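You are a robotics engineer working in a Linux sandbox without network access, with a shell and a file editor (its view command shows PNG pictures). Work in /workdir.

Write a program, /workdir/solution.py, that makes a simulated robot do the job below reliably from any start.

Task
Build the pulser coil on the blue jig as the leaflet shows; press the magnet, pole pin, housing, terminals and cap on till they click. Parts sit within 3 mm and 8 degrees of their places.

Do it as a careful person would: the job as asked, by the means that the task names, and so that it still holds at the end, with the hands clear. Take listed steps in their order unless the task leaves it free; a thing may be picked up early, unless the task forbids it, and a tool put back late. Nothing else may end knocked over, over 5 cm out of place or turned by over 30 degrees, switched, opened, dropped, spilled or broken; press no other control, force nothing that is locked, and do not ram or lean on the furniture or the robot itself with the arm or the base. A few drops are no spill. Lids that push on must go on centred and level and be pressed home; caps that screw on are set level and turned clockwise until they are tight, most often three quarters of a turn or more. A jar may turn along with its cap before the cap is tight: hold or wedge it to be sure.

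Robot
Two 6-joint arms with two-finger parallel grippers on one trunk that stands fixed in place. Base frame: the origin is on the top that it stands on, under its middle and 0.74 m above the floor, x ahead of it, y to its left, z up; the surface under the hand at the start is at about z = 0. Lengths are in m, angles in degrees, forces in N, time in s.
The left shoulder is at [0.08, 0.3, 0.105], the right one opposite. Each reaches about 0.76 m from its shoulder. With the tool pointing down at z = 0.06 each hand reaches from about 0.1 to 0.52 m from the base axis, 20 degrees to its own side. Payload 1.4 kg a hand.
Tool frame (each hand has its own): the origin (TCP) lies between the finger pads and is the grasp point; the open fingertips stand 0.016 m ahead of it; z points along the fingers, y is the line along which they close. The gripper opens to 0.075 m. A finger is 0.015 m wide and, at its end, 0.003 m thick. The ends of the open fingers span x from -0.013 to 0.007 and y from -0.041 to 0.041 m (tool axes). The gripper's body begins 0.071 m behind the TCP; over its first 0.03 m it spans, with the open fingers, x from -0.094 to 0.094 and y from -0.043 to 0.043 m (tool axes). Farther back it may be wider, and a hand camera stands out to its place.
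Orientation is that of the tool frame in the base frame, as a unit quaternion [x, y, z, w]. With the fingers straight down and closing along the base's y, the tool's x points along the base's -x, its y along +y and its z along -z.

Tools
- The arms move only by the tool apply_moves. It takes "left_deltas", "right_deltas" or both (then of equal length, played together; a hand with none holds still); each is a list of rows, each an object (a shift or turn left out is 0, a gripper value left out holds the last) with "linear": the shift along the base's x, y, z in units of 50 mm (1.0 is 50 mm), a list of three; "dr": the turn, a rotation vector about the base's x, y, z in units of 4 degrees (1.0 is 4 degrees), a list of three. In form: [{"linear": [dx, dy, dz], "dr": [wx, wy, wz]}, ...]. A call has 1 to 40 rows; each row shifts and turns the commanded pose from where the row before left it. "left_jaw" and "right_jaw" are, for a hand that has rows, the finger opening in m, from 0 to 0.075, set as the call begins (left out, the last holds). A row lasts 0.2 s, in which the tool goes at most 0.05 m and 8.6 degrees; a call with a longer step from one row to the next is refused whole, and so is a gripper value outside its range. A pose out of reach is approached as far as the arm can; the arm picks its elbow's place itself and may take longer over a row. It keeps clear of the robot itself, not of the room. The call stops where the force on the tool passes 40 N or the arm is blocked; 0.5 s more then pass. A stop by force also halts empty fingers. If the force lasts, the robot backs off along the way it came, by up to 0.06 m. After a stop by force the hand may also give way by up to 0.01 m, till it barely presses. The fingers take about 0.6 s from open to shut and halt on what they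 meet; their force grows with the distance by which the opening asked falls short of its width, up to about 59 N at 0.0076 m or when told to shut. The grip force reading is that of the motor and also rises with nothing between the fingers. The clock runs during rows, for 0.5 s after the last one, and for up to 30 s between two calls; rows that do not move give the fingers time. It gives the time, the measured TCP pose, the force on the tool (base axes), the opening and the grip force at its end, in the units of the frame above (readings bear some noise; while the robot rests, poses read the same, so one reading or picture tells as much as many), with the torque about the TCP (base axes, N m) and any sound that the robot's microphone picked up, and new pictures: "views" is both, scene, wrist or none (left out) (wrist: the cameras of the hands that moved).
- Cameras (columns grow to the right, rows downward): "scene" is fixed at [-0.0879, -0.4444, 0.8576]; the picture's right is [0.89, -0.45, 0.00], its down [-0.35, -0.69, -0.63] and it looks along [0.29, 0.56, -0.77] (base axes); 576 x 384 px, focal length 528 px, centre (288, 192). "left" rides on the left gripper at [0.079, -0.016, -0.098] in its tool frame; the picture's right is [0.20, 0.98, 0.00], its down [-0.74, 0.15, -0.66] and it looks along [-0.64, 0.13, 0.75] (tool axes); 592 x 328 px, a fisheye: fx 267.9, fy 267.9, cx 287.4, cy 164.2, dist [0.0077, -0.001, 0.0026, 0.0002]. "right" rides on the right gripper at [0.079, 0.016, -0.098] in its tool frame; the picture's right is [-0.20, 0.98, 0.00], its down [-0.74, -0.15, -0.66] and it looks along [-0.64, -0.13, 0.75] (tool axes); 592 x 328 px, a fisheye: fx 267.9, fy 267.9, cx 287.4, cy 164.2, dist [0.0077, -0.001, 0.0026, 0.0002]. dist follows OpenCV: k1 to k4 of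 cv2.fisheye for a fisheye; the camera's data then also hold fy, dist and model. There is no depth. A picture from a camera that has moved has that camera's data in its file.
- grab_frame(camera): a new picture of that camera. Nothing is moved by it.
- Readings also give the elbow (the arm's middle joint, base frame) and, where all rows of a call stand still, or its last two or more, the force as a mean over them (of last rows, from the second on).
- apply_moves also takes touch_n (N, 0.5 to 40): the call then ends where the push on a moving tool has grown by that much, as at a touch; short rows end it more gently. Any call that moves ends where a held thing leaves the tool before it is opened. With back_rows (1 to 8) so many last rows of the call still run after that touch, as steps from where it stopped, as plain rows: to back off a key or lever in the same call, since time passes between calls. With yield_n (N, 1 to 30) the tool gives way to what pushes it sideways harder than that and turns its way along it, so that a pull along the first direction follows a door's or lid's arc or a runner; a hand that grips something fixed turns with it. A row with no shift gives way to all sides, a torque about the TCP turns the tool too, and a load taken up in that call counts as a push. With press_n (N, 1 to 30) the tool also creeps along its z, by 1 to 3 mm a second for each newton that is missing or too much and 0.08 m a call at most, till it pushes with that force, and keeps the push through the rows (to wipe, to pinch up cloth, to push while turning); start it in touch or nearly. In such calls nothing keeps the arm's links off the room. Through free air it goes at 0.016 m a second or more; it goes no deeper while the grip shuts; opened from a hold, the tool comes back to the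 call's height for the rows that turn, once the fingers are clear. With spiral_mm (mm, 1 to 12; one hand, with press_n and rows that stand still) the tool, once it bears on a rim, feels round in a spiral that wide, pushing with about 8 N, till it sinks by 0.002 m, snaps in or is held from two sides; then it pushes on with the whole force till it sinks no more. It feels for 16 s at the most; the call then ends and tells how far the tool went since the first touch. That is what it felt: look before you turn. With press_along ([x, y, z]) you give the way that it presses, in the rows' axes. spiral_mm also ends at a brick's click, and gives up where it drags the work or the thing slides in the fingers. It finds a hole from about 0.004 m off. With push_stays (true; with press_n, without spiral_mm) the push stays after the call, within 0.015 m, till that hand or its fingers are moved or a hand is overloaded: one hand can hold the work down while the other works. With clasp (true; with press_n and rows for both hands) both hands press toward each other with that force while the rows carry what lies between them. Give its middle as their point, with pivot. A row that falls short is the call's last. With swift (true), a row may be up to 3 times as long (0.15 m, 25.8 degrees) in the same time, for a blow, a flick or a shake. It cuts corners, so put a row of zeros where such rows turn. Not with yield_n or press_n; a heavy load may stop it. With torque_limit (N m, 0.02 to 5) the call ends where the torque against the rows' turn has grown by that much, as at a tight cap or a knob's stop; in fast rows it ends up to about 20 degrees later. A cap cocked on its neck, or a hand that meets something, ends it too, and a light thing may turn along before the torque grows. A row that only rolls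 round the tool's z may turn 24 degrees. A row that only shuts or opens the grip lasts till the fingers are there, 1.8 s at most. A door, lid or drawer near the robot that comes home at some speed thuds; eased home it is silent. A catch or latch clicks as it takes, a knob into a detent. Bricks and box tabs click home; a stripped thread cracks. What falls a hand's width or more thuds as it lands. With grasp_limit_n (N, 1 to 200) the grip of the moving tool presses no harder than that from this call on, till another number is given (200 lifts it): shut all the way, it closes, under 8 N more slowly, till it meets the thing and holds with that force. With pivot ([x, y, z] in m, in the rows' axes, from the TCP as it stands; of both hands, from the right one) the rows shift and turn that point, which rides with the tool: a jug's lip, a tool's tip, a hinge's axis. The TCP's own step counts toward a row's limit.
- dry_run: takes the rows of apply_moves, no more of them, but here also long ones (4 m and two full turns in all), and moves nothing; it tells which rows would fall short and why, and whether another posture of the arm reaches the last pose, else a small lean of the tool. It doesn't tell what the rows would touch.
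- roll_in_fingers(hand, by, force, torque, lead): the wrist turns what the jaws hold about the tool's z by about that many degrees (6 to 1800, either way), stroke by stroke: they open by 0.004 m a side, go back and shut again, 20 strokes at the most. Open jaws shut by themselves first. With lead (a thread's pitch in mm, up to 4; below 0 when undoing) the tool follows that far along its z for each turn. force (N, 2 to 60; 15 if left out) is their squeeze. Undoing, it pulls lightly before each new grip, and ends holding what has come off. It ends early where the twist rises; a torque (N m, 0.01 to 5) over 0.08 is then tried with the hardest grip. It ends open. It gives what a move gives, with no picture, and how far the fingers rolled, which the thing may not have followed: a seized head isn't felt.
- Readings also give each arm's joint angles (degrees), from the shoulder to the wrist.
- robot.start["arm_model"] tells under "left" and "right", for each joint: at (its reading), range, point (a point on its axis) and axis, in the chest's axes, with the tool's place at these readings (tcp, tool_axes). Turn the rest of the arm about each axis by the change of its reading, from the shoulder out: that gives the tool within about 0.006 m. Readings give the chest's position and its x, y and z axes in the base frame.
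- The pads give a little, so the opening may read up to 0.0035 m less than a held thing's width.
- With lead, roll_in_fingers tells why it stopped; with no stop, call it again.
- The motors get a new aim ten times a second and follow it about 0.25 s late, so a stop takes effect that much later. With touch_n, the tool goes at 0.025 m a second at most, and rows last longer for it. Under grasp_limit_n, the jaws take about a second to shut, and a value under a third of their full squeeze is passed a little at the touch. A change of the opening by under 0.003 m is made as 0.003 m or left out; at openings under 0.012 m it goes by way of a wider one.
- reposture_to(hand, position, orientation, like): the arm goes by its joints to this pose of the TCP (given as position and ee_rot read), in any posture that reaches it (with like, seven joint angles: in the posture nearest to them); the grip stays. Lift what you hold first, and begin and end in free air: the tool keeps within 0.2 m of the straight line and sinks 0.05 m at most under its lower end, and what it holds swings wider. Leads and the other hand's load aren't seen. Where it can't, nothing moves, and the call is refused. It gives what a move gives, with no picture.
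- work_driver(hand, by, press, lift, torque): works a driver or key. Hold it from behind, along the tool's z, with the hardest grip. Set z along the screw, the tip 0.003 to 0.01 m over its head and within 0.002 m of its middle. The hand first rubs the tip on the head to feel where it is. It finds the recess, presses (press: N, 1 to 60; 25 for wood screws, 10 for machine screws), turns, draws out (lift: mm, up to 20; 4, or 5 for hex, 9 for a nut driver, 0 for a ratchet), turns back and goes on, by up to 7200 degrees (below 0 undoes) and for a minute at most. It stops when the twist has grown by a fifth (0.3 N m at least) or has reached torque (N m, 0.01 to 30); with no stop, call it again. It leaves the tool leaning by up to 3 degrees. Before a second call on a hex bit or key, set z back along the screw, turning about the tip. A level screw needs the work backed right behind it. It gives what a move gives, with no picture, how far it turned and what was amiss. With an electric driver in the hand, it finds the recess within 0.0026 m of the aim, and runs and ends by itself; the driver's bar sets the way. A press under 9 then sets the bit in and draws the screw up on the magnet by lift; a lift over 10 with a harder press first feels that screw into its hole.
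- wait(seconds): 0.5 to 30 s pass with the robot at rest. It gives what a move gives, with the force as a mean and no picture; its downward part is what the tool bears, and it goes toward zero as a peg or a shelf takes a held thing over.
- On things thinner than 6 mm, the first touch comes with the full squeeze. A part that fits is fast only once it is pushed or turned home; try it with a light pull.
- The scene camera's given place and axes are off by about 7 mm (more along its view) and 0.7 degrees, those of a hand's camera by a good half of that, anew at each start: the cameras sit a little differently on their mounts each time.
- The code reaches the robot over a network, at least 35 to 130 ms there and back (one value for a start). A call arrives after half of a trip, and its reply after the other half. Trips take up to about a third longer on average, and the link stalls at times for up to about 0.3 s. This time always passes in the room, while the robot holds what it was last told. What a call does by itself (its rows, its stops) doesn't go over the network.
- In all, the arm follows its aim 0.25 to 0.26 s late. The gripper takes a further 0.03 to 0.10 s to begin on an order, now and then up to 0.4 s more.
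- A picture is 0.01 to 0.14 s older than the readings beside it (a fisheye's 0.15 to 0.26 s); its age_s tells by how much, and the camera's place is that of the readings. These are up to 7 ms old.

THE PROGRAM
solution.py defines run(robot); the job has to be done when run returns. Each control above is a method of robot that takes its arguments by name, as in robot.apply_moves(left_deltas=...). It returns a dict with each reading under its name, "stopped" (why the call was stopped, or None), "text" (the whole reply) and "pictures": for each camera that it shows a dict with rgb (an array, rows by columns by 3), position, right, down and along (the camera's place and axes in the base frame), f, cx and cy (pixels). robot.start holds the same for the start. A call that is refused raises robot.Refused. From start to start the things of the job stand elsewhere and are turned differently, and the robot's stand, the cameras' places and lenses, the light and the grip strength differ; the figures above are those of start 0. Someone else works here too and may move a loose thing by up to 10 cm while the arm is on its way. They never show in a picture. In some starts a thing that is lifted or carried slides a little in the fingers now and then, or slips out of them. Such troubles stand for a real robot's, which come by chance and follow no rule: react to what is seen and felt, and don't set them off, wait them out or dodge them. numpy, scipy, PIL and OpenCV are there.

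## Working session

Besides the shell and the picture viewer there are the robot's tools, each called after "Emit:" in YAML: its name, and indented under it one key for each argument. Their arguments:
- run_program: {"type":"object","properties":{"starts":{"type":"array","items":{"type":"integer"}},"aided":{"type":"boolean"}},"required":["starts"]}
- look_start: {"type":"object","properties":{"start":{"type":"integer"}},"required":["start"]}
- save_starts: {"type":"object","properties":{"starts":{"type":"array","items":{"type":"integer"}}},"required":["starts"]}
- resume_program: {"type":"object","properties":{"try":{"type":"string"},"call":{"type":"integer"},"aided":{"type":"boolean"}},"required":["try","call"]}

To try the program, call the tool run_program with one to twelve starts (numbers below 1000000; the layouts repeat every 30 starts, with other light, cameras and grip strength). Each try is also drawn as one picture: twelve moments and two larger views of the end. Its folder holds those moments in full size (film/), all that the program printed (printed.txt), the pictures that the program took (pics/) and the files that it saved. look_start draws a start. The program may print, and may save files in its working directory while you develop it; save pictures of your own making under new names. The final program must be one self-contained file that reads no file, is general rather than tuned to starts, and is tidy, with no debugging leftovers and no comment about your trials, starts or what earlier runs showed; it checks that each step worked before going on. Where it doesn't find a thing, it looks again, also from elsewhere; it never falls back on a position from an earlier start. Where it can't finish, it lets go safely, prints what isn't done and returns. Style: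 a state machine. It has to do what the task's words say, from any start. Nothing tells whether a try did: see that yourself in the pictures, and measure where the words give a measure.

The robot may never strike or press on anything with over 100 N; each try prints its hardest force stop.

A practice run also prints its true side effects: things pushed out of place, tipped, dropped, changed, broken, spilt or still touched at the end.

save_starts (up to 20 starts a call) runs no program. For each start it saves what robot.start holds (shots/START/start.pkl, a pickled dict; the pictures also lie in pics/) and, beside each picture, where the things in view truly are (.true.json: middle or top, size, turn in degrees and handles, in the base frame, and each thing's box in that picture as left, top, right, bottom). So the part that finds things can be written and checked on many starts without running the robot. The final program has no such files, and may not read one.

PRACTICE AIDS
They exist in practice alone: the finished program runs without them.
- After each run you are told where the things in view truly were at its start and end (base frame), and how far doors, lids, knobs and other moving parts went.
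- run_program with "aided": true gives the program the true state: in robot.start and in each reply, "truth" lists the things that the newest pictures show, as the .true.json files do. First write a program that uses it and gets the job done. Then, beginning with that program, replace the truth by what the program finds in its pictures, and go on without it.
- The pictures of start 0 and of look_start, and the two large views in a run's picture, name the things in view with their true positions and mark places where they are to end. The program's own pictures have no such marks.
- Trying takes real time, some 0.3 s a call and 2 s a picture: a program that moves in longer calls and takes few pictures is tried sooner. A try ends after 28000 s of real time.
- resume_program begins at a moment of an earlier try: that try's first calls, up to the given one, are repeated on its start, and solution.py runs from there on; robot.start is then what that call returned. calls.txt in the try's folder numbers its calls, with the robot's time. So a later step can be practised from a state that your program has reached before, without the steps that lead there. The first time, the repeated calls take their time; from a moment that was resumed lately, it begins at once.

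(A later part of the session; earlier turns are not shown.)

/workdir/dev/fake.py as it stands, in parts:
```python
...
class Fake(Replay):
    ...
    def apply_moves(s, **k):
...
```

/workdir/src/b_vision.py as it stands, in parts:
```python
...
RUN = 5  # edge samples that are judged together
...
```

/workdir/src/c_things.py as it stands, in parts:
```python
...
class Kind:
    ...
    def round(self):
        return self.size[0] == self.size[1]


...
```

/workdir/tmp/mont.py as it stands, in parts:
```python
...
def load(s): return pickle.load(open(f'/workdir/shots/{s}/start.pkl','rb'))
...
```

```bash
cd /workdir && dev/d 011_start33 150 | grep -v "see jig\|see fingers" | sed -n '1,400p' | awk 'NR>8' | grep -v "see bracket ok" | head -330
```

```text
[57] grip 27.80 44.1 [0.6 0.2 0.4 -0.2 -0.2 -0.1]
[58] grip 27.80 44.7 
[58] == CARRY bracket cpu 5
[62] == INSERT bracket cpu 6
[67] lowered off [-0.8 -0.9 1.3 0. -0.2 0.2] F [-0.4 -0.3 3.5] lag [0.7 3.4 -7.4] w 27.80
[67] == PRESS bracket cpu 6
[68] push 6 True off [-0.9 -1.4 0.7 -0.1 -0.2 0.2] F [-1.2 -1.4 4.9] lag [-5. -4.8 -15.4] w 27.80
[69] push 1 True off [-0.5 -1.2 1.7 -0.1 -0.2 0.2] F [0.2 -0.3 0.1] lag [-1.1 -0.6 -3.1] w 27.80
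[69] == RELEASE bracket cpu 6
[72] == INSPECT magnet cpu 6
[75] l see magnet ok sc 0.64 sh 1.00 su 2 [-2.7 1.7 0.5 -0.3 -2.1 0.] at [65. 28.5 5.] tilt 0.0 true [67. 27. 5.] 0
[77] l see magnet ok sc 0.58 sh 1.00 su 2 [-0.2 -2.3 -1.5 -1.5 -1.2 -0.1] at [64.6 28.1 5.] tilt 0.0 true [67. 27. 5.] 0
[77] == GRASP magnet cpu 6
[79] plan left at [403.2 43.5 5.] tilt 0 lean 0 heading -30 w 14 24 cost 2.53 risk 0.00 seat heading -44
[81] l see magnet ok sc 0.56 sh 1.00 su 3 [0.5 1.9 0.9 0.4 -2.1 0.] at [64.5 28.7 5.] tilt 0.1 true [67. 27. 5.] 0
[84] l see magnet ok sc 0.52 sh 1.00 su 2 [0.7 0.2 -1.5 -1.2 -1.4 -0.] at [64.6 28.8 5.] tilt 0.1 true [67. 27. 5.] 0
[88] floor True tips [2.4 3.2] [1.1 -0.9 3.8] 7.60
[95] grip 12.50 41.3 [0.2 0.1 2.7 0.1 -0.1 0.2]
[96] grip 12.50 41.5 
[96] == CARRY magnet cpu 8
[98] l see magnet ok sc 0.47 sh 0.41 su 15 [-1.4 1.4 -2.5 1.7 1.8 0.] at [0.5 2.1 40.2] tilt 3.4 true [0. 3. 40.] 2
[100] l see magnet ok sc 0.48 sh 0.41 su 3 [0.1 -0.1 -0.7 0.9 1.7 0.] at [-0.8 1.3 34.] tilt 2.1 true [-1. 3. 34.] 1
[100] == INSERT magnet cpu 8
[102] ## apply_moves heard: snap
[104] lowered off [0.4 -1.3 -1.1 0.1 0. -0.2] F [1.2 -2.4 7.9] lag [-0.2 0.6 -8.2] w 12.50
[104] == PRESS magnet cpu 8
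[105] push 8 True off [-0.6 -1.5 -1.9 0.2 0.1 -0.2] F [-1.7 0.4 6.7] lag [-3.2 5.2 -20.2] w 12.50
[106] push 1 True off [0.4 -1.2 -0.4 0.4 0.1 -0.1] F [1.8 -1.3 1.6] lag [-0.6 0.5 -3.3] w 12.50
[106] == RELEASE magnet cpu 8
[109] == INSPECT pole pin cpu 8
[111] l see pole pin ok sc 0.49 sh 1.00 su 5 [-6.2 4.8 -0.5 0.1 0.7 0.1] at [80.8 134.3 21.9] tilt 0.0 true [85. 131. 22.] 0
[113] l see pole pin ok sc 0.54 sh 1.00 su 2 [-1.1 -0.8 -0.7 0.5 -0.5 -0.1] at [80.2 134. 21.9] tilt 0.0 true [85. 131. 22.] 0
[113] == GRASP pole pin cpu 9
[115] plan left at [418.5 149.6 21.9] tilt 0 lean 0 heading -30 w 7 17 cost 0.56 risk 0.00 seat heading -44
[117] l see pole pin ok sc 0.56 sh 1.00 su 1 [-0.9 -0.1 -0.4 0. 0.4 -0.] at [80. 134. 21.9] tilt 0.0 true [85. 131. 22.] 0
[122] l see pole pin ok sc 0.47 sh 0.92 su 1 [-1.1 -0.3 0.2 0.7 0.1 -0.] at [79.8 133.9 21.9] tilt 0.0 true [85. 131. 22.] 0
[127] floor True tips [8.2 8.8] [0.4 -0.9 4.8] 8.40
[130] grip 5.50 50.7 [0.2 0.3 0.7 0.1 0.2 0.1]
[131] grip 5.50 50.4 
[131] == CARRY pole pin cpu 10
[133] l see pole pin ok sc 0.70 sh 0.32 su 1 [-0.4 0.6 -0.2 0.2 0.4 -0.] at [1.3 0.7 58.] tilt 1.0 true [2. 2. 57.] 1
[135] l see pole pin ok sc 0.78 sh 0.32 su 0 [0.2 -0.1 -0.3 -0. -0. 0.] at [0.4 -0. 48.1] tilt 0.3 true [1. 1. 48.] 1
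[135] == INSERT pole pin cpu 11
[137] lowered off [-0.1 -0.2 1.1 -0. -0.2 0.2] F [0.8 -0.9 4.8] lag [-0.7 -0.1 -7.] w 5.50
[138] l see pole pin ok sc 0.76 sh 0.32 su 0 [0. -0. -0. -0.2 0.1 -0.] at [0. 0.2 46.9] tilt 0.2 true [0. 1. 47.] 2
[138] == PRESS pole pin cpu 11
[139] push 8 True off [0.7 0.1 -0.8 0.2 -0.3 0.2] F [0.7 0.8 7.3] lag [-2.5 3.1 -19.7] w 5.50
[140] push 13 True off [0.3 -0.1 -1.7 0.4 -0.1 0.2] F [-0.4 0.2 12.2] lag [-4. 5.7 -31.6] w 5.50
[141] ## apply_moves heard: snap
[141] push 18 True off [-0. -0.2 -3.3 0.5 -0.1 0.2] F [0.9 -1.4 17.8] lag [-5.9 8.6 -42.7] w 5.50
[142] push 1 True off [0.5 -0.2 -0.3 0.5 -0.2 0.2] F [-0.3 -0.6 1.9] lag [-0.2 0.4 -1.7] w 5.50
[142] == RELEASE pole pin cpu 11
[145] == INSPECT bobbin cpu 11
[147] l see bobbin ok sc 0.71 sh 1.00 su 3 [-3. -4.7 0.6 -0. -0.3 -0.1] at [-115.1 68.8 7.] tilt 0.0 true [-113. 73. 7.] 0
[149] l see bobbin ok sc 0.72 sh 1.00 su 1 [-0.5 0.4 1.2 0.4 -0.2 -0.] at [-115.3 68.8 7.1] tilt 0.0 true [-113. 73. 7.] 0
[149] == GRASP bobbin cpu 12
[151] plan left at [222.8 85.2 7.1] tilt 0 lean 0 heading -60 w 22 32 cost 1.35 risk 0.03 seat heading -44
[153] l see bobbin ok sc 0.78 sh 1.00 su 1 [-1.1 1. -0.5 0.5 0.4 -0.] at [-115.6 69. 7.] tilt 0.0 true [-113. 73. 7.] 0
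[159] l see bobbin ok sc 0.68 sh 1.00 su 4 [-1.5 -0.6 1.4 0.3 -0.6 -0.1] at [-116. 68.9 7.1] tilt 0.0 true [-113. 73. 7.] 0
[162] floor True tips [0.8 1.4] [1.5 -0.2 5.4] 7.80
[168] grip 20.30 44.5 [-0.6 -0.1 0.2 0.2 0. 0.4]
[169] grip 20.30 44.3 
[169] == CARRY bobbin cpu 14
[171] l see bobbin ok sc 0.63 sh 0.62 su 1 [0.6 -0.3 -0.1 -0.1 -0.7 -0.] at [-0.8 -3.2 77.6] tilt 1.0 true [1. -3. 77.] 1
[173] l see bobbin ok sc 0.64 sh 0.62 su 1 [0.2 -0.1 -0.3 0.5 -0.4 0.] at [0.4 -1.1 69.2] tilt 0.8 true [1. -0. 68.] 0
[173] == INSERT bobbin cpu 14
[180] lowered off [0.1 -0.4 1.1 -0.3 -0.4 0.3] F [-0.3 -0.9 4.2] lag [-0.3 2.2 -8.6] w 20.30
[180] == PRESS bobbin cpu 14
[181] push 6 True off [-0.6 -0.9 0.3 -0.2 -0.3 0.2] F [-0.7 0.7 5.] lag [-0.5 2.7 -14.8] w 20.30
[182] push 1 True off [0. -0.1 0.9 -0.1 -0.2 0.3] F [-0.6 0. 1.] lag [-0.1 0. -2.3] w 20.30
[182] == RELEASE bobbin cpu 15
[185] == INSPECT housing cpu 15
[188] r see housing ok sc 0.70 sh 1.00 su 4 [4.2 -3.8 -1.3 -0.4 -0.3 1.7] at [-47.9 -239.7 23.9] tilt 0.0 true [-51. -236. 24.] 0
[190] r see housing ok sc 0.59 sh 1.00 su 2 [1.2 0.6 -0.6 -0.5 0.2 -0.2] at [-47.4 -239.4 23.9] tilt 0.1 true [-51. -236. 24.] 0
[190] == GRASP housing cpu 15
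[192] plan right at [290.4 -222.6 23.9] tilt 0 lean -10 heading -10 w 45 55 cost 2.79 risk 0.00 seat heading 1
[194] r see housing ok sc 0.69 sh 1.00 su 2 [0.6 -1.6 -0.1 -0.2 -0.5 -0.1] at [-47.3 -239.8 23.9] tilt 0.1 true [-51. -236. 24.] 0
[198] r see housing ok sc 0.64 sh 1.00 su 2 [0.6 -0.7 -1. -0.1 -0.2 -0.1] at [-47.2 -239.9 23.8] tilt 0.1 true [-51. -236. 24.] 0
[204] grip 44.40 44.2 [0.6 -0.2 0.1 0. -0.1 -0.]
[205] grip 44.40 44.9 
[205] == CARRY housing cpu 16
[207] r see housing ok sc 0.66 sh 0.84 su 6 [0.4 0.1 -1.9 0.3 -1.8 0.3] at [4.3 -0.7 75.1] tilt 1.7 true [5. -0. 74.] 2
[209] r see housing ok sc 0.68 sh 0.84 su 3 [0.7 -0.2 -0.6 -0.1 -0.4 -0.2] at [2.8 -1.4 69.4] tilt 0.5 true [3. -1. 69.] 1
[209] == INSERT housing cpu 17
[216] lowered off [-0.1 1.3 8.1 0.1 -0.2 0.] F [-0.6 0.1 4.] lag [-2.4 1.4 -7.4] w 44.40
[217] r see housing ok sc 0.67 sh 0.84 su 1 [0.3 -0.1 -0.3 -0.1 -0.2 -0.2] at [-0.5 1.6 46.2] tilt 0.7 true [1. 2. 46.] 1
[220] lowered off [-0.7 1.4 8.1 -0.1 -0.4 0.] F [0.9 0.3 3.2] lag [-1.9 0.1 -7.2] w 44.40
[223] lowered off [0.1 1.1 8. -0.1 -0.3 -0.1] F [0.7 1.3 5.3] lag [-2.1 -0.7 -7.2] w 44.40
[226] lowered off [-0.4 -1. 6. 0. 0.3 0.] F [1.3 0.7 4.8] lag [-1.8 0.5 -7.4] w 44.40
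[230] lowered off [0.4 -0.4 1.8 0. 0.2 0.] F [0.8 0.7 2.9] lag [-1.4 0.7 -7.] w 44.40
[230] == PRESS housing cpu 18
[231] push 8 True off [0.8 -1. 1. 0.1 0.2 0.2] F [-1.6 0.3 7.7] lag [-3.5 -6.2 -21.] w 44.40
[232] push 13 True off [0.9 -1.1 0.1 -0.2 0.4 0.] F [0.1 -0.3 11.6] lag [-6.2 -11. -33.4] w 44.40
[233] ## apply_moves heard: snap
[233] push 18 True off [0.8 -1.3 -1.4 -0.3 0.3 0.1] F [-0.5 -0.1 16.7] lag [-8.7 -15.8 -45.] w 44.40
[234] push 1 True off [1.2 -1.3 1. 0.3 0.5 -0.2] F [0. 0.5 1.6] lag [-1.2 0.1 -2.1] w 44.40
[234] == RELEASE housing cpu 18
[237] r see housing ok sc 0.70 sh 0.98 su 10 [0.2 -0. 0. 0.4 -1.9 -0.1] at [-0.1 0. 38.2] tilt 0.8 true [0. -0. 38.] 0
[237] == INSPECT terminal cpu 18
[240] l see terminal ok sc 0.70 sh 1.00 su 5 [-6.9 1.1 -1.5 0.1 -0.3 -0.] at [-21.5 140.8 21.9] tilt 0.0 true [-17. 141. 22.] 0
[242] l see terminal ok sc 0.58 sh 1.00 su 1 [-1.7 -0. -0.5 -0.1 -0.3 -0.] at [-22.3 140.8 21.9] tilt 0.0 true [-17. 141. 22.] 0
[242] == GRASP terminal cpu 18
[244] plan left at [315.7 157.3 21.9] tilt 0 lean 0 heading -35 w 11 21 cost 2.16 risk 0.00 seat heading -89
[246] l see terminal ok sc 0.60 sh 1.00 su 0 [-0.4 -0.1 -0.1 0.2 -0.2 -0.] at [-22.5 140.8 21.9] tilt 0.0 true [-17. 141. 22.] 0
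[252] l see terminal ok sc 0.57 sh 1.00 su 1 [-0.9 -0.6 0.2 -0.4 -0.5 -0.1] at [-22.8 140.7 21.9] tilt 0.1 true [-17. 141. 22.] 0
[256] floor True tips [9.5 10.1] [0.2 -0.5 4.8] 7.30
[263] grip 9.60 45.0 [-0.1 -0.3 0.2 0.2 -0.2 -0.1]
[264] grip 9.60 45.0 
[264] == CARRY terminal cpu 20
[266] l see housing ok sc 0.79 sh 0.73 su 4 [-0.1 1.1 1.4 -0.5 -0.1 -0.1] at [0. 0.2 38.1] tilt 0.8 true [0. -0. 38.] 0
[266] l see terminal ok sc 0.56 sh 0.44 su 2 [-0. 0.1 0.5 3.1 -0. 0.] at [0.3 15.3 78.5] tilt 2.9 true [1. 15. 78.] 1
[268] l see housing ok sc 0.78 sh 0.68 su 3 [-0.1 0.7 1.3 -0.1 -0.1 -0.1] at [0. 0.2 38.2] tilt 0.9 true [0. -0. 38.] 0
[268] l see terminal ok sc 0.52 sh 0.44 su 1 [-0. 0.2 0.2 0.9 -0. -0.] at [-1.1 13.6 67.1] tilt 1.1 true [0. 13. 66.] 2
[268] == INSERT terminal cpu 21
[272] lowered off [-0. 0.7 7.2 -0.2 -0.6 0.1] F [0.8 -1.5 6.2] lag [0.5 0.7 -8.2] w 9.60
[273] l see housing ok sc 0.80 sh 0.66 su 2 [-0.1 0.6 1. -0.3 -0.4 0.] at [0. 0.2 38.2] tilt 1.0 true [0. 1. 38.] 0
[273] l see terminal ok sc 0.49 sh 0.44 su 0 [-0. 0.1 0.1 0.4 0.1 0.] at [-0.7 16.1 66.5] tilt 0.7 true [0. 16. 66.] 3
[276] lowered off [0.6 0. 7. -0.4 -0.3 0.1] F [1.1 -1. 4.8] lag [-0.1 0.8 -7.3] w 9.60
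[279] lowered off [1. -0.4 7.2 -0.1 0.2 -0.1] F [0.3 -0.8 6.3] lag [-1.1 1.2 -7.3] w 9.60
[283] lowered off [-0.2 0.4 0.9 -0.1 0.2 -0.1] F [0.1 -0.5 6.4] lag [-0.7 0.8 -7.5] w 9.60
[283] == PRESS terminal cpu 21
[284] push 8 True off [-1.2 0.1 0.1 0.2 0.7 -0.2] F [0.2 0.3 6.7] lag [-5.8 4.2 -19.6] w 9.60
[285] ## apply_moves heard: snap
[285] push 13 True off [-1.8 0.1 -1.6 0.2 0.8 -0.1] F [-0.7 0.6 11.4] lag [-9.9 7. -30.2] w 9.60
[286] push 1 True off [-0.6 0.5 0.5 0.3 0.5 -0.] F [-0.1 -0.6 1.] lag [-0.5 0.4 -2.] w 9.60
[286] == RELEASE terminal cpu 21
[289] l see housing ok sc 0.74 sh 0.71 su 1 [0.1 0. -0.1 -0.2 0.2 0.] at [0. 0.2 38.1] tilt 1.0 true [0. -0. 38.] 0
[289] == INSPECT terminal cpu 22
[292] r see terminal ok sc 0.56 sh 1.00 su 0 [0.8 0.8 0.2 0.3 -0.4 0.] at [139.7 -117.2 13.] tilt 0.0 true [139. -117. 13.] 0
[294] r see terminal ok sc 0.60 sh 1.00 su 1 [-1.9 0.8 0.2 0.2 -0.1 0.1] at [138.9 -117. 13.] tilt 0.0 true [139. -117. 13.] 0
[294] == GRASP terminal cpu 22
[296] plan right at [476.9 -100.7 13.] tilt 0 lean 0 heading -266 w 11 21 cost 3.99 risk 0.00 seat heading -269
[298] r see terminal ok sc 0.57 sh 1.00 su 0 [0.4 0.8 -1. 0.1 -0.2 0.] at [139. -116.8 13.] tilt 0.0 true [139. -117. 13.] 0
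[303] r see terminal ok sc 0.45 sh 1.00 su 0 [0.6 0.5 -0.3 0.3 0. 0.] at [139.2 -116.7 13.] tilt 0.0 true [139. -117. 13.] 0
[309] floor True tips [1.6 2.3] [2.8 1.6 3.4] 8.10
[316] grip 9.30 43.3 [0.9 1.3 1.8 0.1 -0.1 0.1]
[317] grip 9.30 43.8 
[317] == CARRY terminal cpu 24
[319] r see housing ok sc 0.69 sh 0.69 su 12 [0.4 -0. -0.7 1.6 0.8 -0.] at [0.2 0.1 37.9] tilt 0.8 true [0. -0. 38.] 0
[319] r see terminal ok sc 0.34 sh 0.46 su 15 [0.1 -2.9 -1. -2.4 0.2 -0.] at [5.1 -19.1 79.7] tilt 1.6 true [5. -17. 77.] 0
[321] r see housing ok sc 0.72 sh 0.63 su 6 [0.2 0. -0.1 1.2 0.3 -0.1] at [0.2 0. 37.9] tilt 0.8 true [0. -0. 38.] 0
[321] r see terminal ok sc 0.35 sh 0.46 su 1 [0. -0.3 0.2 -0.6 0.3 -0.] at [2.5 -16.9 68.6] tilt 0.7 true [3. -14. 66.] 1
[321] == INSERT terminal cpu 25
[324] lowered off [0.1 -0.1 9.2 0.1 -0.5 0.2] F [1.9 0.9 5.] lag [-3.7 2.1 -7.2] w 9.30
[325] r see housing ok sc 0.70 sh 0.63 su 3 [0.1 0.2 -0.2 0.9 0.2 -0.1] at [0.2 0. 37.9] tilt 0.8 true [0. -0. 38.] 0
[325] r see terminal NO sc 0.26 sh 0.46 su 1 [-0.1 -0.3 0.2 -0.6 -0.4 -0.] at [2.2 -16.9 68.3] tilt 0.7 true [2. -14. 66.] 2
[328] lowered off [-1.8 0.6 7.9 0. 0.1 -0.3] F [0.8 0.4 3.6] lag [-2.2 1.4 -7.5] w 9.30
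[331] lowered off [-1.5 1.3 8. 0.1 0. -0.] F [1.3 2.2 5.6] lag [-1.2 0.3 -7.3] w 9.30
[334] lowered off [-0.5 1.1 7.9 0.1 0. 0.] F [0.3 1.1 4.9] lag [-1.1 -0.4 -7.2] w 9.30
[337] lowered off [0.2 0.3 8. 0.3 -0.1 0.1] F [0. 0.1 3.9] lag [-0.5 -0.4 -7.2] w 9.30
[338] r see housing ok sc 0.73 sh 0.63 su 4 [-0. -0.2 0.2 1. 0.2 -0.] at [0.3 -0. 37.7] tilt 0.9 true [0. -0. 38.] 0
[338] r see terminal ok sc 0.39 sh 0.46 su 1 [-0. -0.2 0.2 -0.6 0. -0.] at [0.3 -14.5 66.8] tilt 0.1 true [0. -12. 66.] 2
[341] lowered off [0.5 0.5 7.7 -0.2 -0. 0.2] F [1. 1.6 4.2] lag [-0.7 -0.1 -7.3] w 9.30
[345] lowered off [0.5 -0.3 7.5 -0.3 0.2 0.2] F [1. 0.7 3.] lag [-1.6 0.9 -7.3] w 9.30
[348] lowered off [-0.4 0.2 7.6 -0.2 0.3 -0.] F [0.9 1.3 4.5] lag [-2. 0.5 -7.4] w 9.30
[350] lowered off [-1.1 -1.4 7.6 0.4 -0.1 -0.1] F [0.1 1.3 5.1] lag [-1.3 1.2 -6.9] w 9.30
[351] r see housing ok sc 0.75 sh 0.67 su 5 [-0.1 -0.2 0.4 1.1 0. 0.1] at [0.3 0. 37.6] tilt 1.0 true [0. -0. 38.] 0
[351] r see terminal ok sc 0.46 sh 0.46 su 1 [-0.1 -0.3 0.3 -0.6 -0. -0.] at [-0.6 -16.6 66.4] tilt 0.2 true [-1. -15. 66.] 3
[355] lowered off [0. -0.5 7.6 -0.1 -0. 0.] F [0.6 0.2 4.2] lag [-1.2 0.5 -8.2] w 9.30
[358] lowered off [1.4 -0. 7.7 -0.5 0.2 -0.1] F [0.6 1.3 3.7] lag [-0.8 0.3 -7.] w 9.30
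[361] lowered off [2.2 0.5 7.8 0.1 -0.2 -0.1] F [0.4 1.4 3.6] lag [-1.2 0.9 -7.4] w 9.30
[364] lowered off [1.5 1.6 7.5 0.2 0. -0.] F [1.9 0.8 7.2] lag [-1.8 1. -7.4] w 9.30
[365] r see housing ok sc 0.74 sh 0.66 su 3 [0.1 -0.2 0.2 0.8 0.2 0.] at [0.3 -0. 37.6] tilt 1.0 true [0. -0. 38.] 0
[365] r see terminal ok sc 0.36 sh 0.46 su 0 [-0. -0.2 0.2 -0.4 0. -0.] at [2.7 -14.1 66.3] tilt 0.1 true [3. -12. 66.] 3
[368] lowered off [0.8 1.1 7.7 -0.1 0.1 -0.] F [-0.4 -0.5 2.9] lag [-2.8 1.7 -7.3] w 9.30
[371] lowered off [-1.8 0.7 7.6 -0.5 0.3 0.1] F [0.6 -0.1 3.4] lag [-2.5 2.1 -7.2] w 9.30
[374] lowered off [-2.7 0.3 7.7 0.3 -0.2 0.] F [1.5 -0.6 2.3] lag [-1.8 2.1 -7.7] w 9.30
[377] lowered off [-1.7 -0.8 7.5 -0.1 0.3 -0.2] F [0.4 0.9 4.1] lag [-2.2 1.8 -7.] w 9.30
[378] r see housing ok sc 0.78 sh 0.66 su 3 [-0.1 -0.3 0.5 0.7 -0. 0.] at [0.3 -0. 37.6] tilt 1.1 true [0. -0. 38.] 0
[378] r see terminal ok sc 0.44 sh 0.46 su 0 [-0. -0.3 0.3 -0.4 0.2 0.] at [-1.1 -16.1 66.3] tilt 0.4 true [-1. -14. 66.] 3
[381] lowered off [-2. -1. 7.8 0.2 0.1 -0.1] F [0. 1.1 4.9] lag [-1.1 1. -7.6] w 9.30
[386] lowered off [-0.2 -1.4 2. 0.1 -0. 0.3] F [0.9 0.5 4.3] lag [-0.7 0.6 -7.4] w 9.30
[386] == PRESS terminal cpu 27
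[387] push 8 True off [-0.4 -1.3 1. 0.1 0.1 0.2] F [-0.2 -0.4 6.6] lag [-3.2 -0.7 -19.5] w 9.30
[388] push 13 True off [-0.5 -1.3 0.2 0.1 0.3 0.5] F [0.8 -0.7 12.2] lag [-5.5 -1.4 -31.4] w 9.30
[389] ## apply_moves heard: snap
[389] push 18 True off [-1. -0.8 -1.1 0.1 0.3 0.3] F [-0.5 0.4 16.3] lag [-7.7 -3. -42.6] w 9.30
[390] push 1 True off [-0.2 -1.4 1. 0.1 0.3 0.3] F [-0.2 -1.1 0.4] lag [-0.5 -0. -1.7] w 9.30
[390] == RELEASE terminal cpu 27
[393] r see housing ok sc 0.72 sh 0.74 su 4 [0.1 -0. -0.2 0.9 0.4 0.1] at [0.3 -0. 37.6] tilt 1.1 true [0. -0. 38.] 0
[393] == INSPECT cap cpu 28
[395] r see cap ok sc 0.86 sh 1.00 su 5 [2. 1.7 -4.7 1.7 -1.9 -0.] at [-142.8 -12.9 5.8] tilt 0.0 true [-143. -12. 6.] 0
[397] r see cap ok sc 0.71 sh 1.00 su 7 [-1.3 4.3 -4.5 2.7 -0.2 0.1] at [-143.4 -12.5 5.8] tilt 0.1 true [-143. -12. 6.] 0
[397] == GRASP cap cpu 28
[398] ## dry_run left hand would fall short: row 13, 14, 15, 16, 17, 20, 21 (row 13: the arm would meet the other arm; short by 0.024 m a
[399] ## dry_run left hand would fall short: row 13, 14, 15, 16, 17, 18, 19, 20, 21 (row 13: the arm would meet the other arm; short by 0
[400] ## dry_run left hand would fall short: row 13, 14, 15, 16, 17, 20, 21 (row 13: the arm would meet the other arm; short by 0.024 m a
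[401] ## dry_run left hand would fall short: row 12, 13, 14, 15, 16, 17 (row 12: the arm would meet the other arm; short by 0.01 m and 1.
[402] ## dry_run left hand would fall short: row 13, 14, 15, 16, 17, 19, 20, 21 (row 13: the arm would meet the other arm; short by 0.026
[404] plan right at [194.4 4.1 5.8] tilt 0 lean 0 heading 67 w 14 24 cost 3.53 risk 0.00 seat heading -269
[406] r see cap ok sc 0.87 sh 1.00 su 5 [1.7 0.9 -4.9 0.8 -0.7 -0.] at [-143.2 -12.6 5.7] tilt 0.1 true [-143. -12. 6.] 0
[412] r see cap ok sc 0.78 sh 1.00 su 2 [1. 1.5 -1.9 1.4 -1.1 0.] at [-143. -12.4 5.6] tilt 0.1 true [-143. -12. 6.] 0
[415] floor True tips [5.5 6.3] [1.6 0.9 4.2] 7.40
[422] grip 12.50 41.9 [-1.3 0.7 2.1 0.2 0.4 0.]
[423] grip 12.50 42.2 
[423] == CARRY cap cpu 30
[425] r see housing ok sc 0.66 sh 0.73 su 3 [0.2 -0.2 0.4 0.5 0.5 -0.] at [0.4 -0. 37.6] tilt 1.1 true [0. -0. 38.] 0
[425] r see cap ok sc 0.76 sh 0.34 su 4 [0.6 0.7 -0.4 1.4 0.5 0.] at [1.8 1.7 76.9] tilt 1.9 true [2. 1. 81.] 1
[427] r see housing ok sc 0.71 sh 0.69 su 1 [0.1 0.2 -0.1 0.2 0.3 -0.] at [0.4 -0. 37.7] tilt 1.1 true [0. -0. 38.] 0
[427] r see cap ok sc 0.77 sh 0.34 su 0 [0.1 0.1 -0.2 0.3 0.6 0.] at [1.5 -0.6 69.7] tilt 0.6 true [2. -2. 73.] 1
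[427] == INSERT cap cpu 32
[431] lowered off [0.1 -0.7 1.3 0.2 -0.2 -0.1] F [-0.1 0.5 4.1] lag [-1.8 0.8 -7.] w 12.50
[431] == PRESS cap cpu 32
[432] push 8 True off [0.3 -0.8 0.2 0.3 0. -0.3] F [-1.4 -1.4 6.9] lag [-1.7 3.6 -20.8] w 12.50
[433] push 13 True off [0.6 -0.6 -0.5 0.3 0.2 -0.1] F [0.3 1.2 13.] lag [-3.4 5.1 -33.8] w 12.50
[434] push 18 True off [0.1 0.2 -1.5 0.4 0.1 0.1] F [0.3 1.1 18.4] lag [-4.6 5.8 -46.5] w 12.50
[435] push 23 True off [-0.2 0.6 -2.2 0.4 0.1 0.1] F [-0.4 0.5 20.8] lag [-6.2 6.4 -59.5] w 12.50
[436] push 28 True off [-0.2 0.9 -2.9 0.5 0.2 0.] F [-0.8 -0.3 26.6] lag [-8.3 6.7 -72.5] w 12.50
[437] ## apply_moves stopped in row 3 (right hand): the force on the tool passed its limit at 40 N (the readings are from after the stop); the command
[437] push 33 False off [-0.6 -1.6 -0.7 0.1 0.4 -0.1] F [-0.7 -1. -0.3] lag [0. 0. 0.] w 12.50
[438] ## apply_moves heard: snap
[438] push 1 True off [-0.7 -0.1 -2.1 0.3 0.4 -0.1] F [-0.8 -0.8 1.2] lag [0.3 -0.1 0.7] w 12.50
[438] == RELEASE cap cpu 32
[441] r see housing ok sc 0.74 sh 0.67 su 3 [-0.1 -0.6 0.8 0.2 0. 0.2] at [0.4 -0.1 37.6] tilt 1.1 true [0. -0. 38.] 0
[441] == FINISH cpu 32
[442] real 1070 s cpu 32
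```

View /workdir/runs/011_start33/film.png

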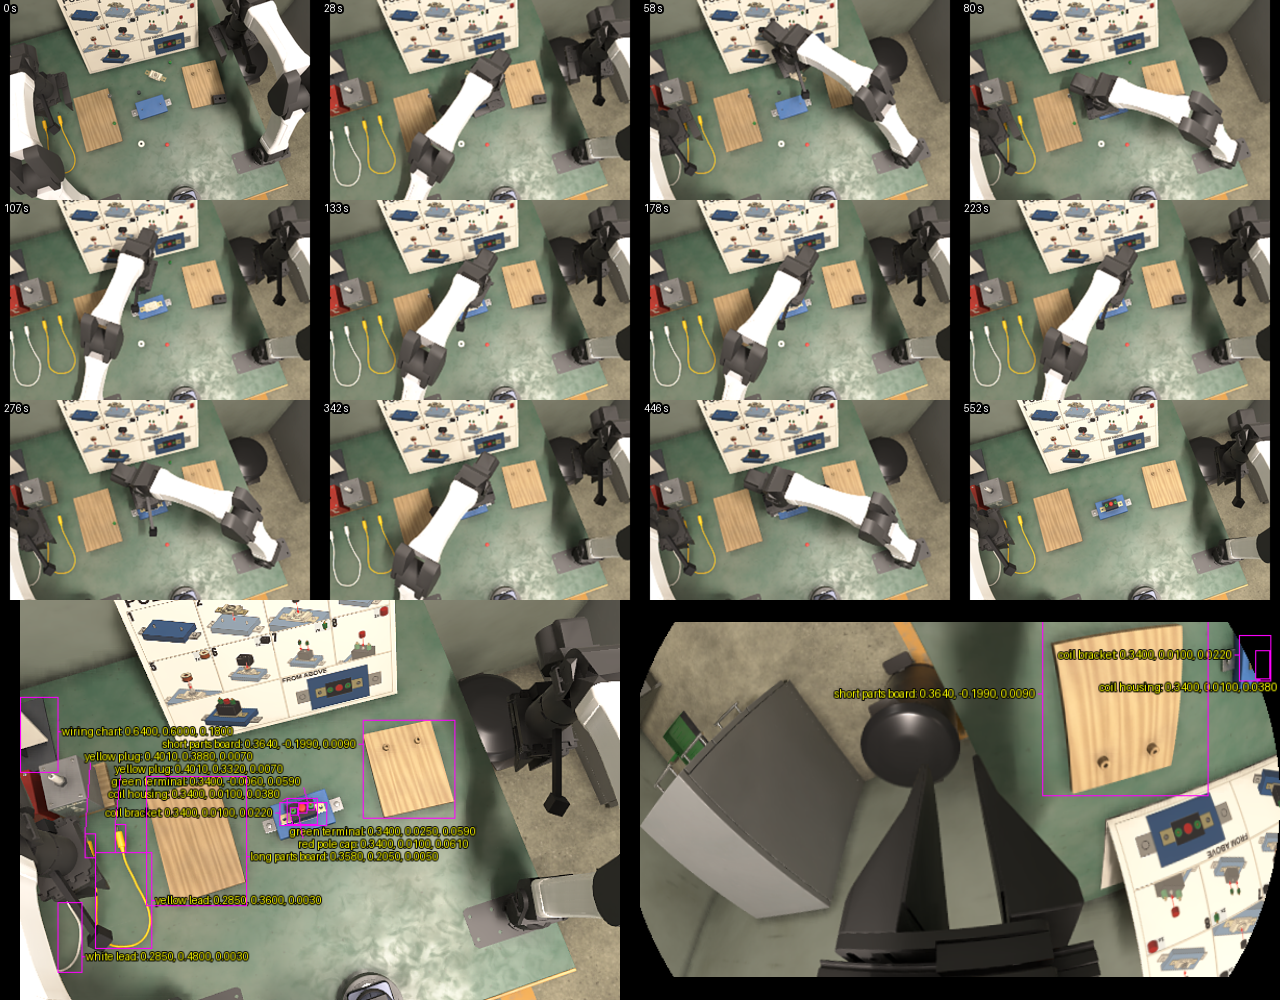

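```bash
cd /workdir && cat > dev/tr <<'E'
#!/usr/bin/env python3
# dev/tr RUN a b : commanded vs measured steps
import sys,pickle,numpy as np
np.set_printoptions(precision=1,suppress=True,linewidth=170)
L=pickle.load(open(f'/workdir/runs/{sys.argv[1]}/log.pkl','rb')); a,b=int(sys.argv[2]),int(sys.argv[3]); last={}
for i,(n,k,r) in enumerate(L[:b+1]):
    if n not in('apply_moves','start'): continue
    for h in('left','right'):
        p=np.array(r[h+'_position'])*1e3
        if h+'_deltas' in k and i>=a:
            print(i,h[0],'cmd',np.sum([d['linear'] for d in k[h+'_deltas']],0)*50,len(k[h+'_deltas']),'went',p-last[h],'F',np.array(r[h+'_ft_force']),'w',round(r[h+'_gripper_width']*1e3,1),'t',r['clock'])
        last[h]=p
E
chmod +x dev/tr; dev/tr 011_start33 85 96; dev/tr 011_start33 304 317; dev/d 011_start36 150 | grep -v "see jig\|see fingers\|see bracket" | tail -32;  dev/d 011_start41 150 | grep -v "see jig\|see fingers\|see bracket\|see housing" | tail -45
```

```text
85 l cmd [-0.1  0.6 -2.7] 1 went [-1.1  1.2 -5.8] F [-0.6  0.   0.3] w 24.1 t 110.1
86 l cmd [ 0.9 -0.5  2. ] 1 went [ 0.5 -0.5  2.4] F [-1.1  0.6 -0.1] w 24.1 t 110.9
87 l cmd [ 0.   0.  -9.5] 5 went [ 1.6 -1.3 -3. ] F [1.6 0.  2.5] w 24.1 t 112.5
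88 l cmd [ 0.  0. -3.] 2 went [0.2 0.1 0.1] F [ 1.1 -0.9  3.8] w 24.1 t 113.4
89 l cmd [ 0.   0.  13.2] 4 went [-1.2  0.5  4.8] F [-0.6  0.6 -1.5] w 24.1 t 114.8
90 l cmd [-0.8  0.6  0.1] 1 went [ 0.7  0.4 -0.2] F [1.4 0.7 0.1] w 24.1 t 115.6
91 l cmd [-1.3  0.2  0.3] 1 went [-3.6  0.3 -2.6] F [-2.3  1.8  0.5] w 24.1 t 116.4
92 l cmd [ 1.5 -0.   2.2] 1 went [2.7 0.4 4. ] F [-0.9 -0.1 -0.5] w 24.1 t 117.2
93 l cmd [-0.7 -0.4 -0.9] 1 went [ 0.1 -0.5  0. ] F [ 0.8  0.4 -0.2] w 24.1 t 118.0
94 l cmd [-0.7 -0.  -0.9] 1 went [-2.3  0.3 -0.7] F [-2.8  2.6  0.2] w 24.1 t 119.0
95 l cmd [0. 0. 0.] 7 went [ 1.5 -0.2  2.2] F [-0.9  0.   0. ] w 12.5 t 121.3
96 l cmd [-0.2 -0.4 21.1] 4 went [-0.3 -0.4 20.4] F [-1.   1.3 -1.8] w 12.5 t 122.7
304 r cmd [ 1.7  1.  -0.8] 1 went [2.6 0.4 2.5] F [-3.  -2.4 -0.2] w 21.5 t 381.8
305 r cmd [-0.4  0.6 -2.8] 1 went [-0.1  1.9 -1.7] F [1.4 0.2 0.3] w 21.5 t 382.6
306 r cmd [ 0.   0.  -4.7] 3 went [ 0.4  0.3 -4.4] F [ 0.2  0.9 -1.2] w 21.5 t 383.8
307 r cmd [ 0.   0.  -4.4] 3 went [-0.7  0.6 -4.4] F [1.7 1.  0.3] w 21.5 t 384.9
308 r cmd [ 0.   0.  -4.4] 3 went [ 0.7 -0.3 -1.3] F [1.6 1.8 2.5] w 21.5 t 386.1
309 r cmd [ 0.  0. -2.] 2 went [-0.2  0.4 -0.1] F [2.8 1.6 3.4] w 21.5 t 387.2
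310 r cmd [ 0.   0.  17.6] 5 went [-0.3 -1.1  9.6] F [-1.4  0.  -0.6] w 21.5 t 388.8
311 r cmd [-0.4 -1.3 -0.3] 1 went [-0.7 -1.4  1.1] F [ 2.1  0.1 -0.3] w 21.5 t 389.7
312 r cmd [ 0.1 -0.1 -1.2] 1 went [ 0.7  0.1 -1.6] F [-1.1 -1.  -0.2] w 21.5 t 390.5
313 r cmd [-0.4 -0.2  0.1] 1 went [-0.3  0.5  0.1] F [0.4 0.7 0.1] w 21.5 t 391.3
314 r cmd [-0.2 -0.6 -0. ] 1 went [-0.9 -1.1 -2.3] F [1.3 0.8 0.1] w 21.5 t 392.1
315 r cmd [0.5 0.3 1.8] 1 went [ 0.  -0.2  1.7] F [-2.8 -1.1 -1.6] w 21.5 t 392.9
316 r cmd [0. 0. 0.] 7 went [1.6 1.8 2.4] F [0.  0.2 0. ] w 9.3 t 395.3
317 r cmd [ 2.4 -0.1 21.1] 4 went [ 1.7  0.2 20.3] F [-1.4 -0.6 -0.9] w 9.3 t 396.7
[72] lowered off [-0.4 0.6 -0.4 0. -0.2 -0.1] F [0.3 -0.2 3.4] lag [-1.4 -0.6 -7.1] w 27.90
[72] == PRESS bracket cpu 6
[73] push 6 True off [-0.4 1.1 -1.1 0. -0. -0.1] F [-0.8 -0.9 6.5] lag [-5.2 1.9 -15.2] w 27.90
[74] push 1 True off [-0.4 1.3 0.3 0.3 -0. -0.1] F [-0.2 0.1 1.] lag [-1. -0.3 -3.3] w 27.90
[74] == RELEASE bracket cpu 6
[77] == INSPECT magnet cpu 6
[79] l see magnet ok sc 0.61 sh 1.00 su 4 [0.5 4.4 -3.5 0.7 -1.7 0.1] at [48.7 101.2 13.8] tilt 0.0 true [50. 98. 14.] 0
[81] l see magnet ok sc 0.59 sh 1.00 su 3 [0.9 -3.4 -3.5 -0.2 0. -0.] at [48.4 100.6 13.8] tilt 0.0 true [50. 98. 14.] 0
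[81] == GRASP magnet cpu 6
[83] plan left at [383.4 113.4 13.8] tilt 0 lean 0 heading -31 w 14 24 cost 2.04 risk 0.00 seat heading -45
[85] l see magnet ok sc 0.58 sh 1.00 su 3 [0.9 0.7 -3. -0.9 -0.8 0.1] at [48.4 100.9 13.7] tilt 0.0 true [50. 98. 14.] 0
[91] l see magnet NO sc 0.30 sh 1.00 su 17 [-6.9 0.4 5.3 1. -1.5 -0.2] at [48.4 100.9 13.7] tilt 0.0 true [50. 98. 14.] 0
[93] floor True tips [10.3 10.9] [-2.3 1.5 1.7] 7.00
[100] grip 12.50 44.0 [-0.2 0.3 0.1 0.1 0.1 0.1]
[101] grip 12.50 43.8 
[101] == CARRY magnet cpu 8
[103] l see magnet ok sc 0.38 sh 0.38 su 4 [0.7 -0. -2.2 2.3 2.7 0.] at [2.5 -0.3 47.8] tilt 2.3 true [3. 1. 48.] 1
[105] l see magnet ok sc 0.45 sh 0.35 su 1 [0.6 -0.4 -1.1 -0. 0.9 0.] at [-0.4 1.2 34.3] tilt 1.3 true [0. 2. 35.] 2
[105] == INSERT magnet cpu 8
[110] lowered off [-0.9 -1.2 -0.4 -0.5 -0.4 0.1] F [-1.9 1.4 3.4] lag [0.4 1.2 -6.9] w 12.50
[110] == PRESS magnet cpu 8
[111] push 8 True off [-1.2 -1.2 -1.3 -0.3 -0.2 0.2] F [-0.3 0.7 7.4] lag [-4.2 5.7 -19.7] w 12.50
[112] push 13 True off [-1.6 -1.6 -1.9 -0.1 -0. 0.1] F [-0.6 0.8 11.9] lag [-7. 10.2 -31.7] w 12.50
[113] push 18 True off [-1. -0.6 -2.9 -0.3 -0.1 0.2] F [0.2 -1.2 17.6] lag [-11. 13.5 -43.1] w 12.50
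[114] push 23 True off [-1.6 -1.3 -3.6 -0.3 -0.1 0.2] F [0.3 -0.3 20.8] lag [-14.1 18.8 -54.5] w 12.50
[115] push 28 True off [-2.2 0.7 -5.9 0.2 0.3 0.2] F [1.3 -1.5 26.3] lag [-17.7 21.8 -63.9] w 12.50
[116] push 33 True off [-3.5 1.1 -9.9 0.6 0.7 0.2] F [1.8 -1.1 27.5] lag [-20.7 26.7 -71.3] w 12.50
[117] push 1 True off [-1.4 -1.3 0.3 -0.4 -0.4 0.1] F [-0.8 1.6 1.3] lag [0.1 0.9 -3.2] w 12.50
[117] !!! setback it doesn't click
[117] == RECOVER magnet cpu 8
[117] == FINISH magnet cpu 8
[118] real 308 s cpu 9
[248] ## apply_moves heard: snap
[248] push 23 True off [0.1 -0.6 -4. -0.4 0.1 -0.3] F [1.1 -1.5 22.5] lag [0.2 -15.6 -59.2] w 44.40
[249] push 1 True off [-0.2 0.2 -0.4 0.1 0.4 -0.2] F [-0.2 -1.3 1.1] lag [0.6 -0.3 -2.] w 44.40
[249] == RELEASE housing cpu 18
[252] == INSPECT terminal cpu 19
[255] l see terminal ok sc 0.58 sh 1.00 su 1 [-0.4 2.2 1.3 -0.1 -0.1 0.] at [-38.5 30.7 13.] tilt 0.0 true [-38. 31. 13.] 0
[257] l see terminal ok sc 0.47 sh 1.00 su 0 [-0.5 -0.2 -0.7 0.2 -0.3 -0.] at [-38.8 30.7 13.] tilt 0.0 true [-38. 31. 13.] 0
[257] == GRASP terminal cpu 19
[259] plan left at [304.6 36.1 13.] tilt 0 lean -36 heading -3 w 11 21 cost 8.74 risk 1.91 seat heading -76
[261] l see terminal ok sc 0.39 sh 1.00 su 1 [-1.1 -1.5 0.9 -0.3 -0.3 -0.] at [-39.1 30.4 13.1] tilt 0.0 true [-38. 31. 13.] 0
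[265] l see terminal ok sc 0.34 sh 1.00 su 5 [-3.3 -1.1 1.2 0. 0. -0.2] at [-39.9 30.3 13.1] tilt 0.0 true [-38. 31. 13.] 0
[271] grip 9.60 37.7 [-0.1 1.4 -0.8 0.4 0.1 0.3]
[272] grip 9.60 37.6 
[272] == CARRY terminal cpu 21
[274] l see terminal ok sc 0.49 sh 0.62 su 2 [-0.4 0.2 -0.6 0.1 0.6 0.] at [-3.9 17.2 81.4] tilt 0.9 true [-1. 12. 79.] 0
[276] l see terminal ok sc 0.45 sh 0.62 su 0 [0.1 -0.2 -0.1 0.4 0.1 0.] at [0.6 15.2 70.2] tilt 0.6 true [3. 10. 68.] 0
[276] == INSERT terminal cpu 22
[279] lowered off [2.3 -2.1 9.4 -0.8 -0.7 -0.2] F [0.8 -0.4 1.6] lag [-3.4 2.4 -6.8] w 9.60
[280] l see terminal ok sc 0.40 sh 0.62 su 0 [0. -0.2 -0. -0.5 0. -0.] at [2.8 13.5 68.3] tilt 1.5 true [6. 9. 66.] 1
[282] lowered off [0.6 -0.3 8.6 0.1 -0.1 -0.1] F [-0.1 1.4 6.1] lag [-3.5 2.3 -7.] w 9.60
[284] lowered off [0.1 -0.3 8.7 -0.2 -0.1 0.2] F [0.6 1.4 4.] lag [-3.5 2.5 -7.1] w 9.60
[286] lowered off [-0.9 0.9 8.5 0.1 0.3 0.] F [0.2 0.8 3.9] lag [-2.6 1.5 -6.9] w 9.60
[289] lowered off [1. -0.9 8.3 -0.4 0.1 -0.1] F [-0.4 -0.2 4.3] lag [-2.9 2.4 -7.5] w 9.60
[290] l see terminal ok sc 0.44 sh 0.62 su 0 [-0. 0. -0. -0.2 0.2 -0.] at [0.6 15.4 67.3] tilt 0.7 true [3. 11. 66.] 1
[293] lowered off [-0. 1.5 8.6 0.1 0.5 -0.] F [-0.3 -0.2 2.5] lag [-2.4 1.6 -7.8] w 9.60
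[296] lowered off [-1. 2.5 2.8 0.3 0.5 -0.] F [-1.2 1.6 5.5] lag [-1.9 0.2 -7.1] w 9.60
[299] lowered off [-1.8 1.6 2.4 0.3 0.1 0.1] F [-0.7 2.2 7.5] lag [-1.3 -0.9 -8.4] w 9.60
[302] lowered off [-2.3 1.5 2.4 0.5 0.3 0.2] F [-1.2 3.2 7.3] lag [0.2 -2.8 -8.4] w 9.60
[303] l see terminal ok sc 0.53 sh 0.40 su 0 [-0.2 0.4 0.1 0.3 -0.2 -0.] at [-1.6 18.5 60.9] tilt 0.6 true [1. 15. 60.] 1
[305] lowered off [-1.2 2.7 2.8 0.7 0.4 0.4] F [-0.6 3.8 7.9] lag [1.4 -5.5 -6.9] w 9.60
[307] lowered off [-0.5 2.4 2.9 0.4 0.5 0.2] F [-2. 3.7 6.6] lag [3.2 -7.4 -7.] w 9.60
[309] lowered off [-0.2 2.1 3.2 0. 0.5 0.] F [-1.5 4.3 8.5] lag [4.4 -8.1 -7.1] w 9.60
[311] lowered off [-0.1 2.1 3.1 -0.1 0.2 0.1] F [-2.6 5. 6.6] lag [5. -8.2 -7.1] w 9.60
[312] l see terminal ok sc 0.51 sh 0.40 su 0 [-0.2 0.5 0.1 0.1 -0.1 0.] at [-0.5 18.4 60.9] tilt 0.7 true [3. 15. 61.] 1
[314] lowered off [0.3 2.7 2.9 0.1 -0.6 0.3] F [0. 5. 7.8] lag [4. -8.7 -7.] w 9.60
[316] lowered off [0. 2.5 2.9 0.6 -0.3 0.2] F [-2.6 4.6 7.] lag [2.5 -9.6 -6.8] w 9.60
[318] lowered off [-0.3 2.5 2.8 0.5 -0.1 0.1] F [-0.9 5.1 8.6] lag [1. -11.6 -6.9] w 9.60
[321] lowered off [-1.1 2.3 2.4 0.2 -0.2 0.5] F [-2.4 5.4 8.9] lag [0.6 -14.4 -8.3] w 9.60
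[322] l see terminal ok sc 0.54 sh 0.40 su 0 [-0.1 0.4 0.1 0.3 -0.1 0.] at [-0.8 18.4 60.8] tilt 1.0 true [3. 14. 61.] 1
[325] lowered off [-1.2 2.7 2.6 1. 0.3 0.5] F [-1.1 8.1 9.7] lag [0.7 -18. -8.7] w 9.60
[327] lowered off [-1.1 2.4 2.7 1. 0.5 0.3] F [-1.3 7.6 10.7] lag [2. -21.5 -7.1] w 9.60
[328] !!! setback it doesn't go into its seat
[328] == RECOVER terminal cpu 24
[328] == FINISH terminal cpu 24
[329] real 995 s cpu 24
```

```bash
cd /workdir && cat > solution.py <<'E'
import numpy as np
np.set_printoptions(precision=1,suppress=True,linewidth=200)
def run(robot):
    def mv(rows):
        r=robot.apply_moves(left_deltas=[{'linear':list(np.array(d)/50.)} for d in rows]); return np.array(r['left_position'])*1e3, np.array(r['left_ft_force'])
    Z=(0,0,0)
    p0,_=mv([(0,0,5)]*5+[Z]*6); c=np.zeros(3)
    for d,n in [((0,0,-2),0),((0,0,2),0),((-1.3,0,0),0),((1.5,0,0),0),((0,1.5,0),0),((0,-1.5,0),0),((0,0,-2),3),((0,0,2),3),((-1.3,0,0),3),((1.5,0,0),3),((0,1.5,0),3),((0,-1.5,0),3)]:
        c+=d; out=[mv([d]+[Z]*n)]+[mv([Z]) for _ in range(3)]+[mv([Z]*5)]
        print(d,n,' '.join(str(p-p0-c) for p,f in out),'F',out[0][1],out[-1][1])
E
```

```text
(no output)
```

Emit:
resume_program:
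  try: "011_start33"
  call: 84

```text
start 33: the program ran to its end; ended at 172 s after 61 calls; force stops 0; side effects: none; picture: runs/012_start33/film.png
truly, at the start (base frame, m): coil bracket middle [0.449, -0.041, 0.006], turned 49.0 degrees; wound bobbin middle [0.227, 0.083, 0.007], turned -135.0 degrees; round magnet middle [0.407, 0.037, 0.005], turned -105.0 degrees; pole pin middle [0.425, 0.141, 0.022], turned -135.0 degrees; coil housing middle [0.289, -0.226, 0.024], turned 79.0 degrees; green terminal middle [0.323, 0.151, 0.022], turned 40.0 degrees; green terminal middle [0.479, -0.107, 0.013], turned -71.0 degrees; red pole cap middle [0.197, -0.002, 0.006], turned 22.0 degrees; yellow plug middle [0.401, 0.332, 0.007], turned -90.0 degrees; yellow plug middle [0.401, 0.388, 0.007], turned -90.0 degrees; long parts board middle [0.358, 0.205, 0.005], turned -91.0 degrees; short parts board middle [0.364, -0.199, 0.009], turned -95.0 degrees; yellow lead middle [0.285, 0.36, 0.003]; white plug middle [0.401, 0.452, 0.007], turned -90.0 degrees; white plug middle [0.401, 0.508, 0.007], turned -90.0 degrees; white lead middle [0.285, 0.48, 0.003]
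truly, at the end (base frame, m): coil bracket middle [0.34, 0.01, 0.022], turned 90.0 degrees; wound bobbin middle [0.227, 0.083, 0.007], turned -135.0 degrees; round magnet middle [0.407, 0.037, 0.005], turned -105.0 degrees; pole pin middle [0.425, 0.141, 0.022], turned -135.0 degrees; coil housing middle [0.289, -0.226, 0.024], turned 79.0 degrees; green terminal middle [0.323, 0.151, 0.022], turned 40.0 degrees; green terminal middle [0.479, -0.107, 0.013], turned -71.0 degrees; red pole cap middle [0.197, -0.002, 0.006], turned 22.0 degrees; long parts board middle [0.358, 0.205, 0.005], turned -91.0 degrees; coil leaflet middle [0.615, -0.027, 0.133], turned -93.0 degrees; short parts board middle [0.364, -0.199, 0.009], turned -95.0 degrees; yellow plug middle [0.401, 0.332, 0.007], turned -90.0 degrees; yellow lead middle [0.285, 0.36, 0.003]; yellow plug middle [0.401, 0.388, 0.007], turned -90.0 degrees; white plug middle [0.401, 0.452, 0.007], turned -90.0 degrees
(0, 0, -2) 0 [-0.7  0.2  0.6] [-0.6  0.5  0.9] [-0.6  0.5  0.9] [-0.6  0.5  0.9] [-0.6  0.5  0.9] F [-1.3  0.4 -0.6] [ 0.4  0.3 -0.1]
(0, 0, 2) 0 [-0.8  0.6  0. ] [-0.9  0.5  0.2] [-0.8  0.5  0.3] [-0.8  0.5  0.3] [-0.8  0.4  0.4] F [ 0.1 -0.9  0.6] [ 0.5 -0.1 -0.5]
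(-1.3, 0, 0) 0 [1.4 1.1 1. ] [0.4 0.7 0.3] [0.3 0.7 0.3] [0.3 0.7 0.3] [0.3 0.7 0.3] F [ 3.3 -3.   1.1] [ 1.  -0.4 -0.3]
(1.5, 0, 0) 0 [-1.1  0.9  0.7] [-1.2  0.8  0.8] [-1.   0.7  0.9] [-1.   0.7  0.9] [-0.9  0.7  1. ] F [ 0.3  0.5 -0.8] [-0.1  1.   0.6]
(0, 1.5, 0) 0 [-0.4  0.   1.5] [-0.4 -0.1  1.6] [-0.4 -0.1  1.6] [-0.4 -0.1  1.6] [-0.4 -0.1  1.6] F [ 0.2 -0.7 -0.5] [-0.1  0.2 -0.2]
(0, -1.5, 0) 0 [-0.7  0.7  1.9] [-0.6  0.7  1.9] [-0.6  0.7  2. ] [-0.6  0.7  2. ] [-0.6  0.7  2. ] F [-1.1 -0.6 -0.1] [0.8 0.5 0.6]
(0, 0, -2) 3 [-0.2  0.8  2.9] [-0.2  0.8  2.9] [-0.2  0.8  2.9] [-0.2  0.8  2.9] [-0.2  0.8  2.9] F [0.2 0.4 0.2] [-0.2  0.1  0.5]
(0, 0, 2) 3 [-0.2  1.1  2.1] [-0.2  1.1  2.1] [-0.2  1.1  2.1] [-0.2  1.1  2.2] [-0.1  1.   2.2] F [-0.9 -1.1 -0.6] [-0.7  0.8 -0.4]
(-1.3, 0, 0) 3 [1.2 0.1 3.3] [1.2 0.1 3.3] [1.2 0.1 3.3] [1.2 0.1 3.3] [1.2 0.1 3.3] F [ 0.4 -1.  -0.3] [-0.1  0.5  0.3]
(1.5, 0, 0) 3 [0.2 0.4 4.3] [0.2 0.4 4.3] [0.2 0.4 4.3] [0.2 0.3 4.3] [0.2 0.3 4.3] F [-0.4  0.2 -0.2] [-0.2 -1.  -0.8]
(0, 1.5, 0) 3 [ 0.1 -0.7  3.8] [ 0.  -0.7  3.8] [ 0.  -0.7  3.8] [ 0.  -0.6  3.8] [ 0.  -0.6  3.8] F [ 1.3 -0.1  0. ] [-0.3 -0.6  0.2]
(0, -1.5, 0) 3 [0.5 0.2 5.1] [0.5 0.2 5.2] [0.5 0.2 5.2] [0.5 0.2 5.2] [0.5 0.2 5.2] F [0.2 0.2 0.1] [ 0.   0.9 -0.7]
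```

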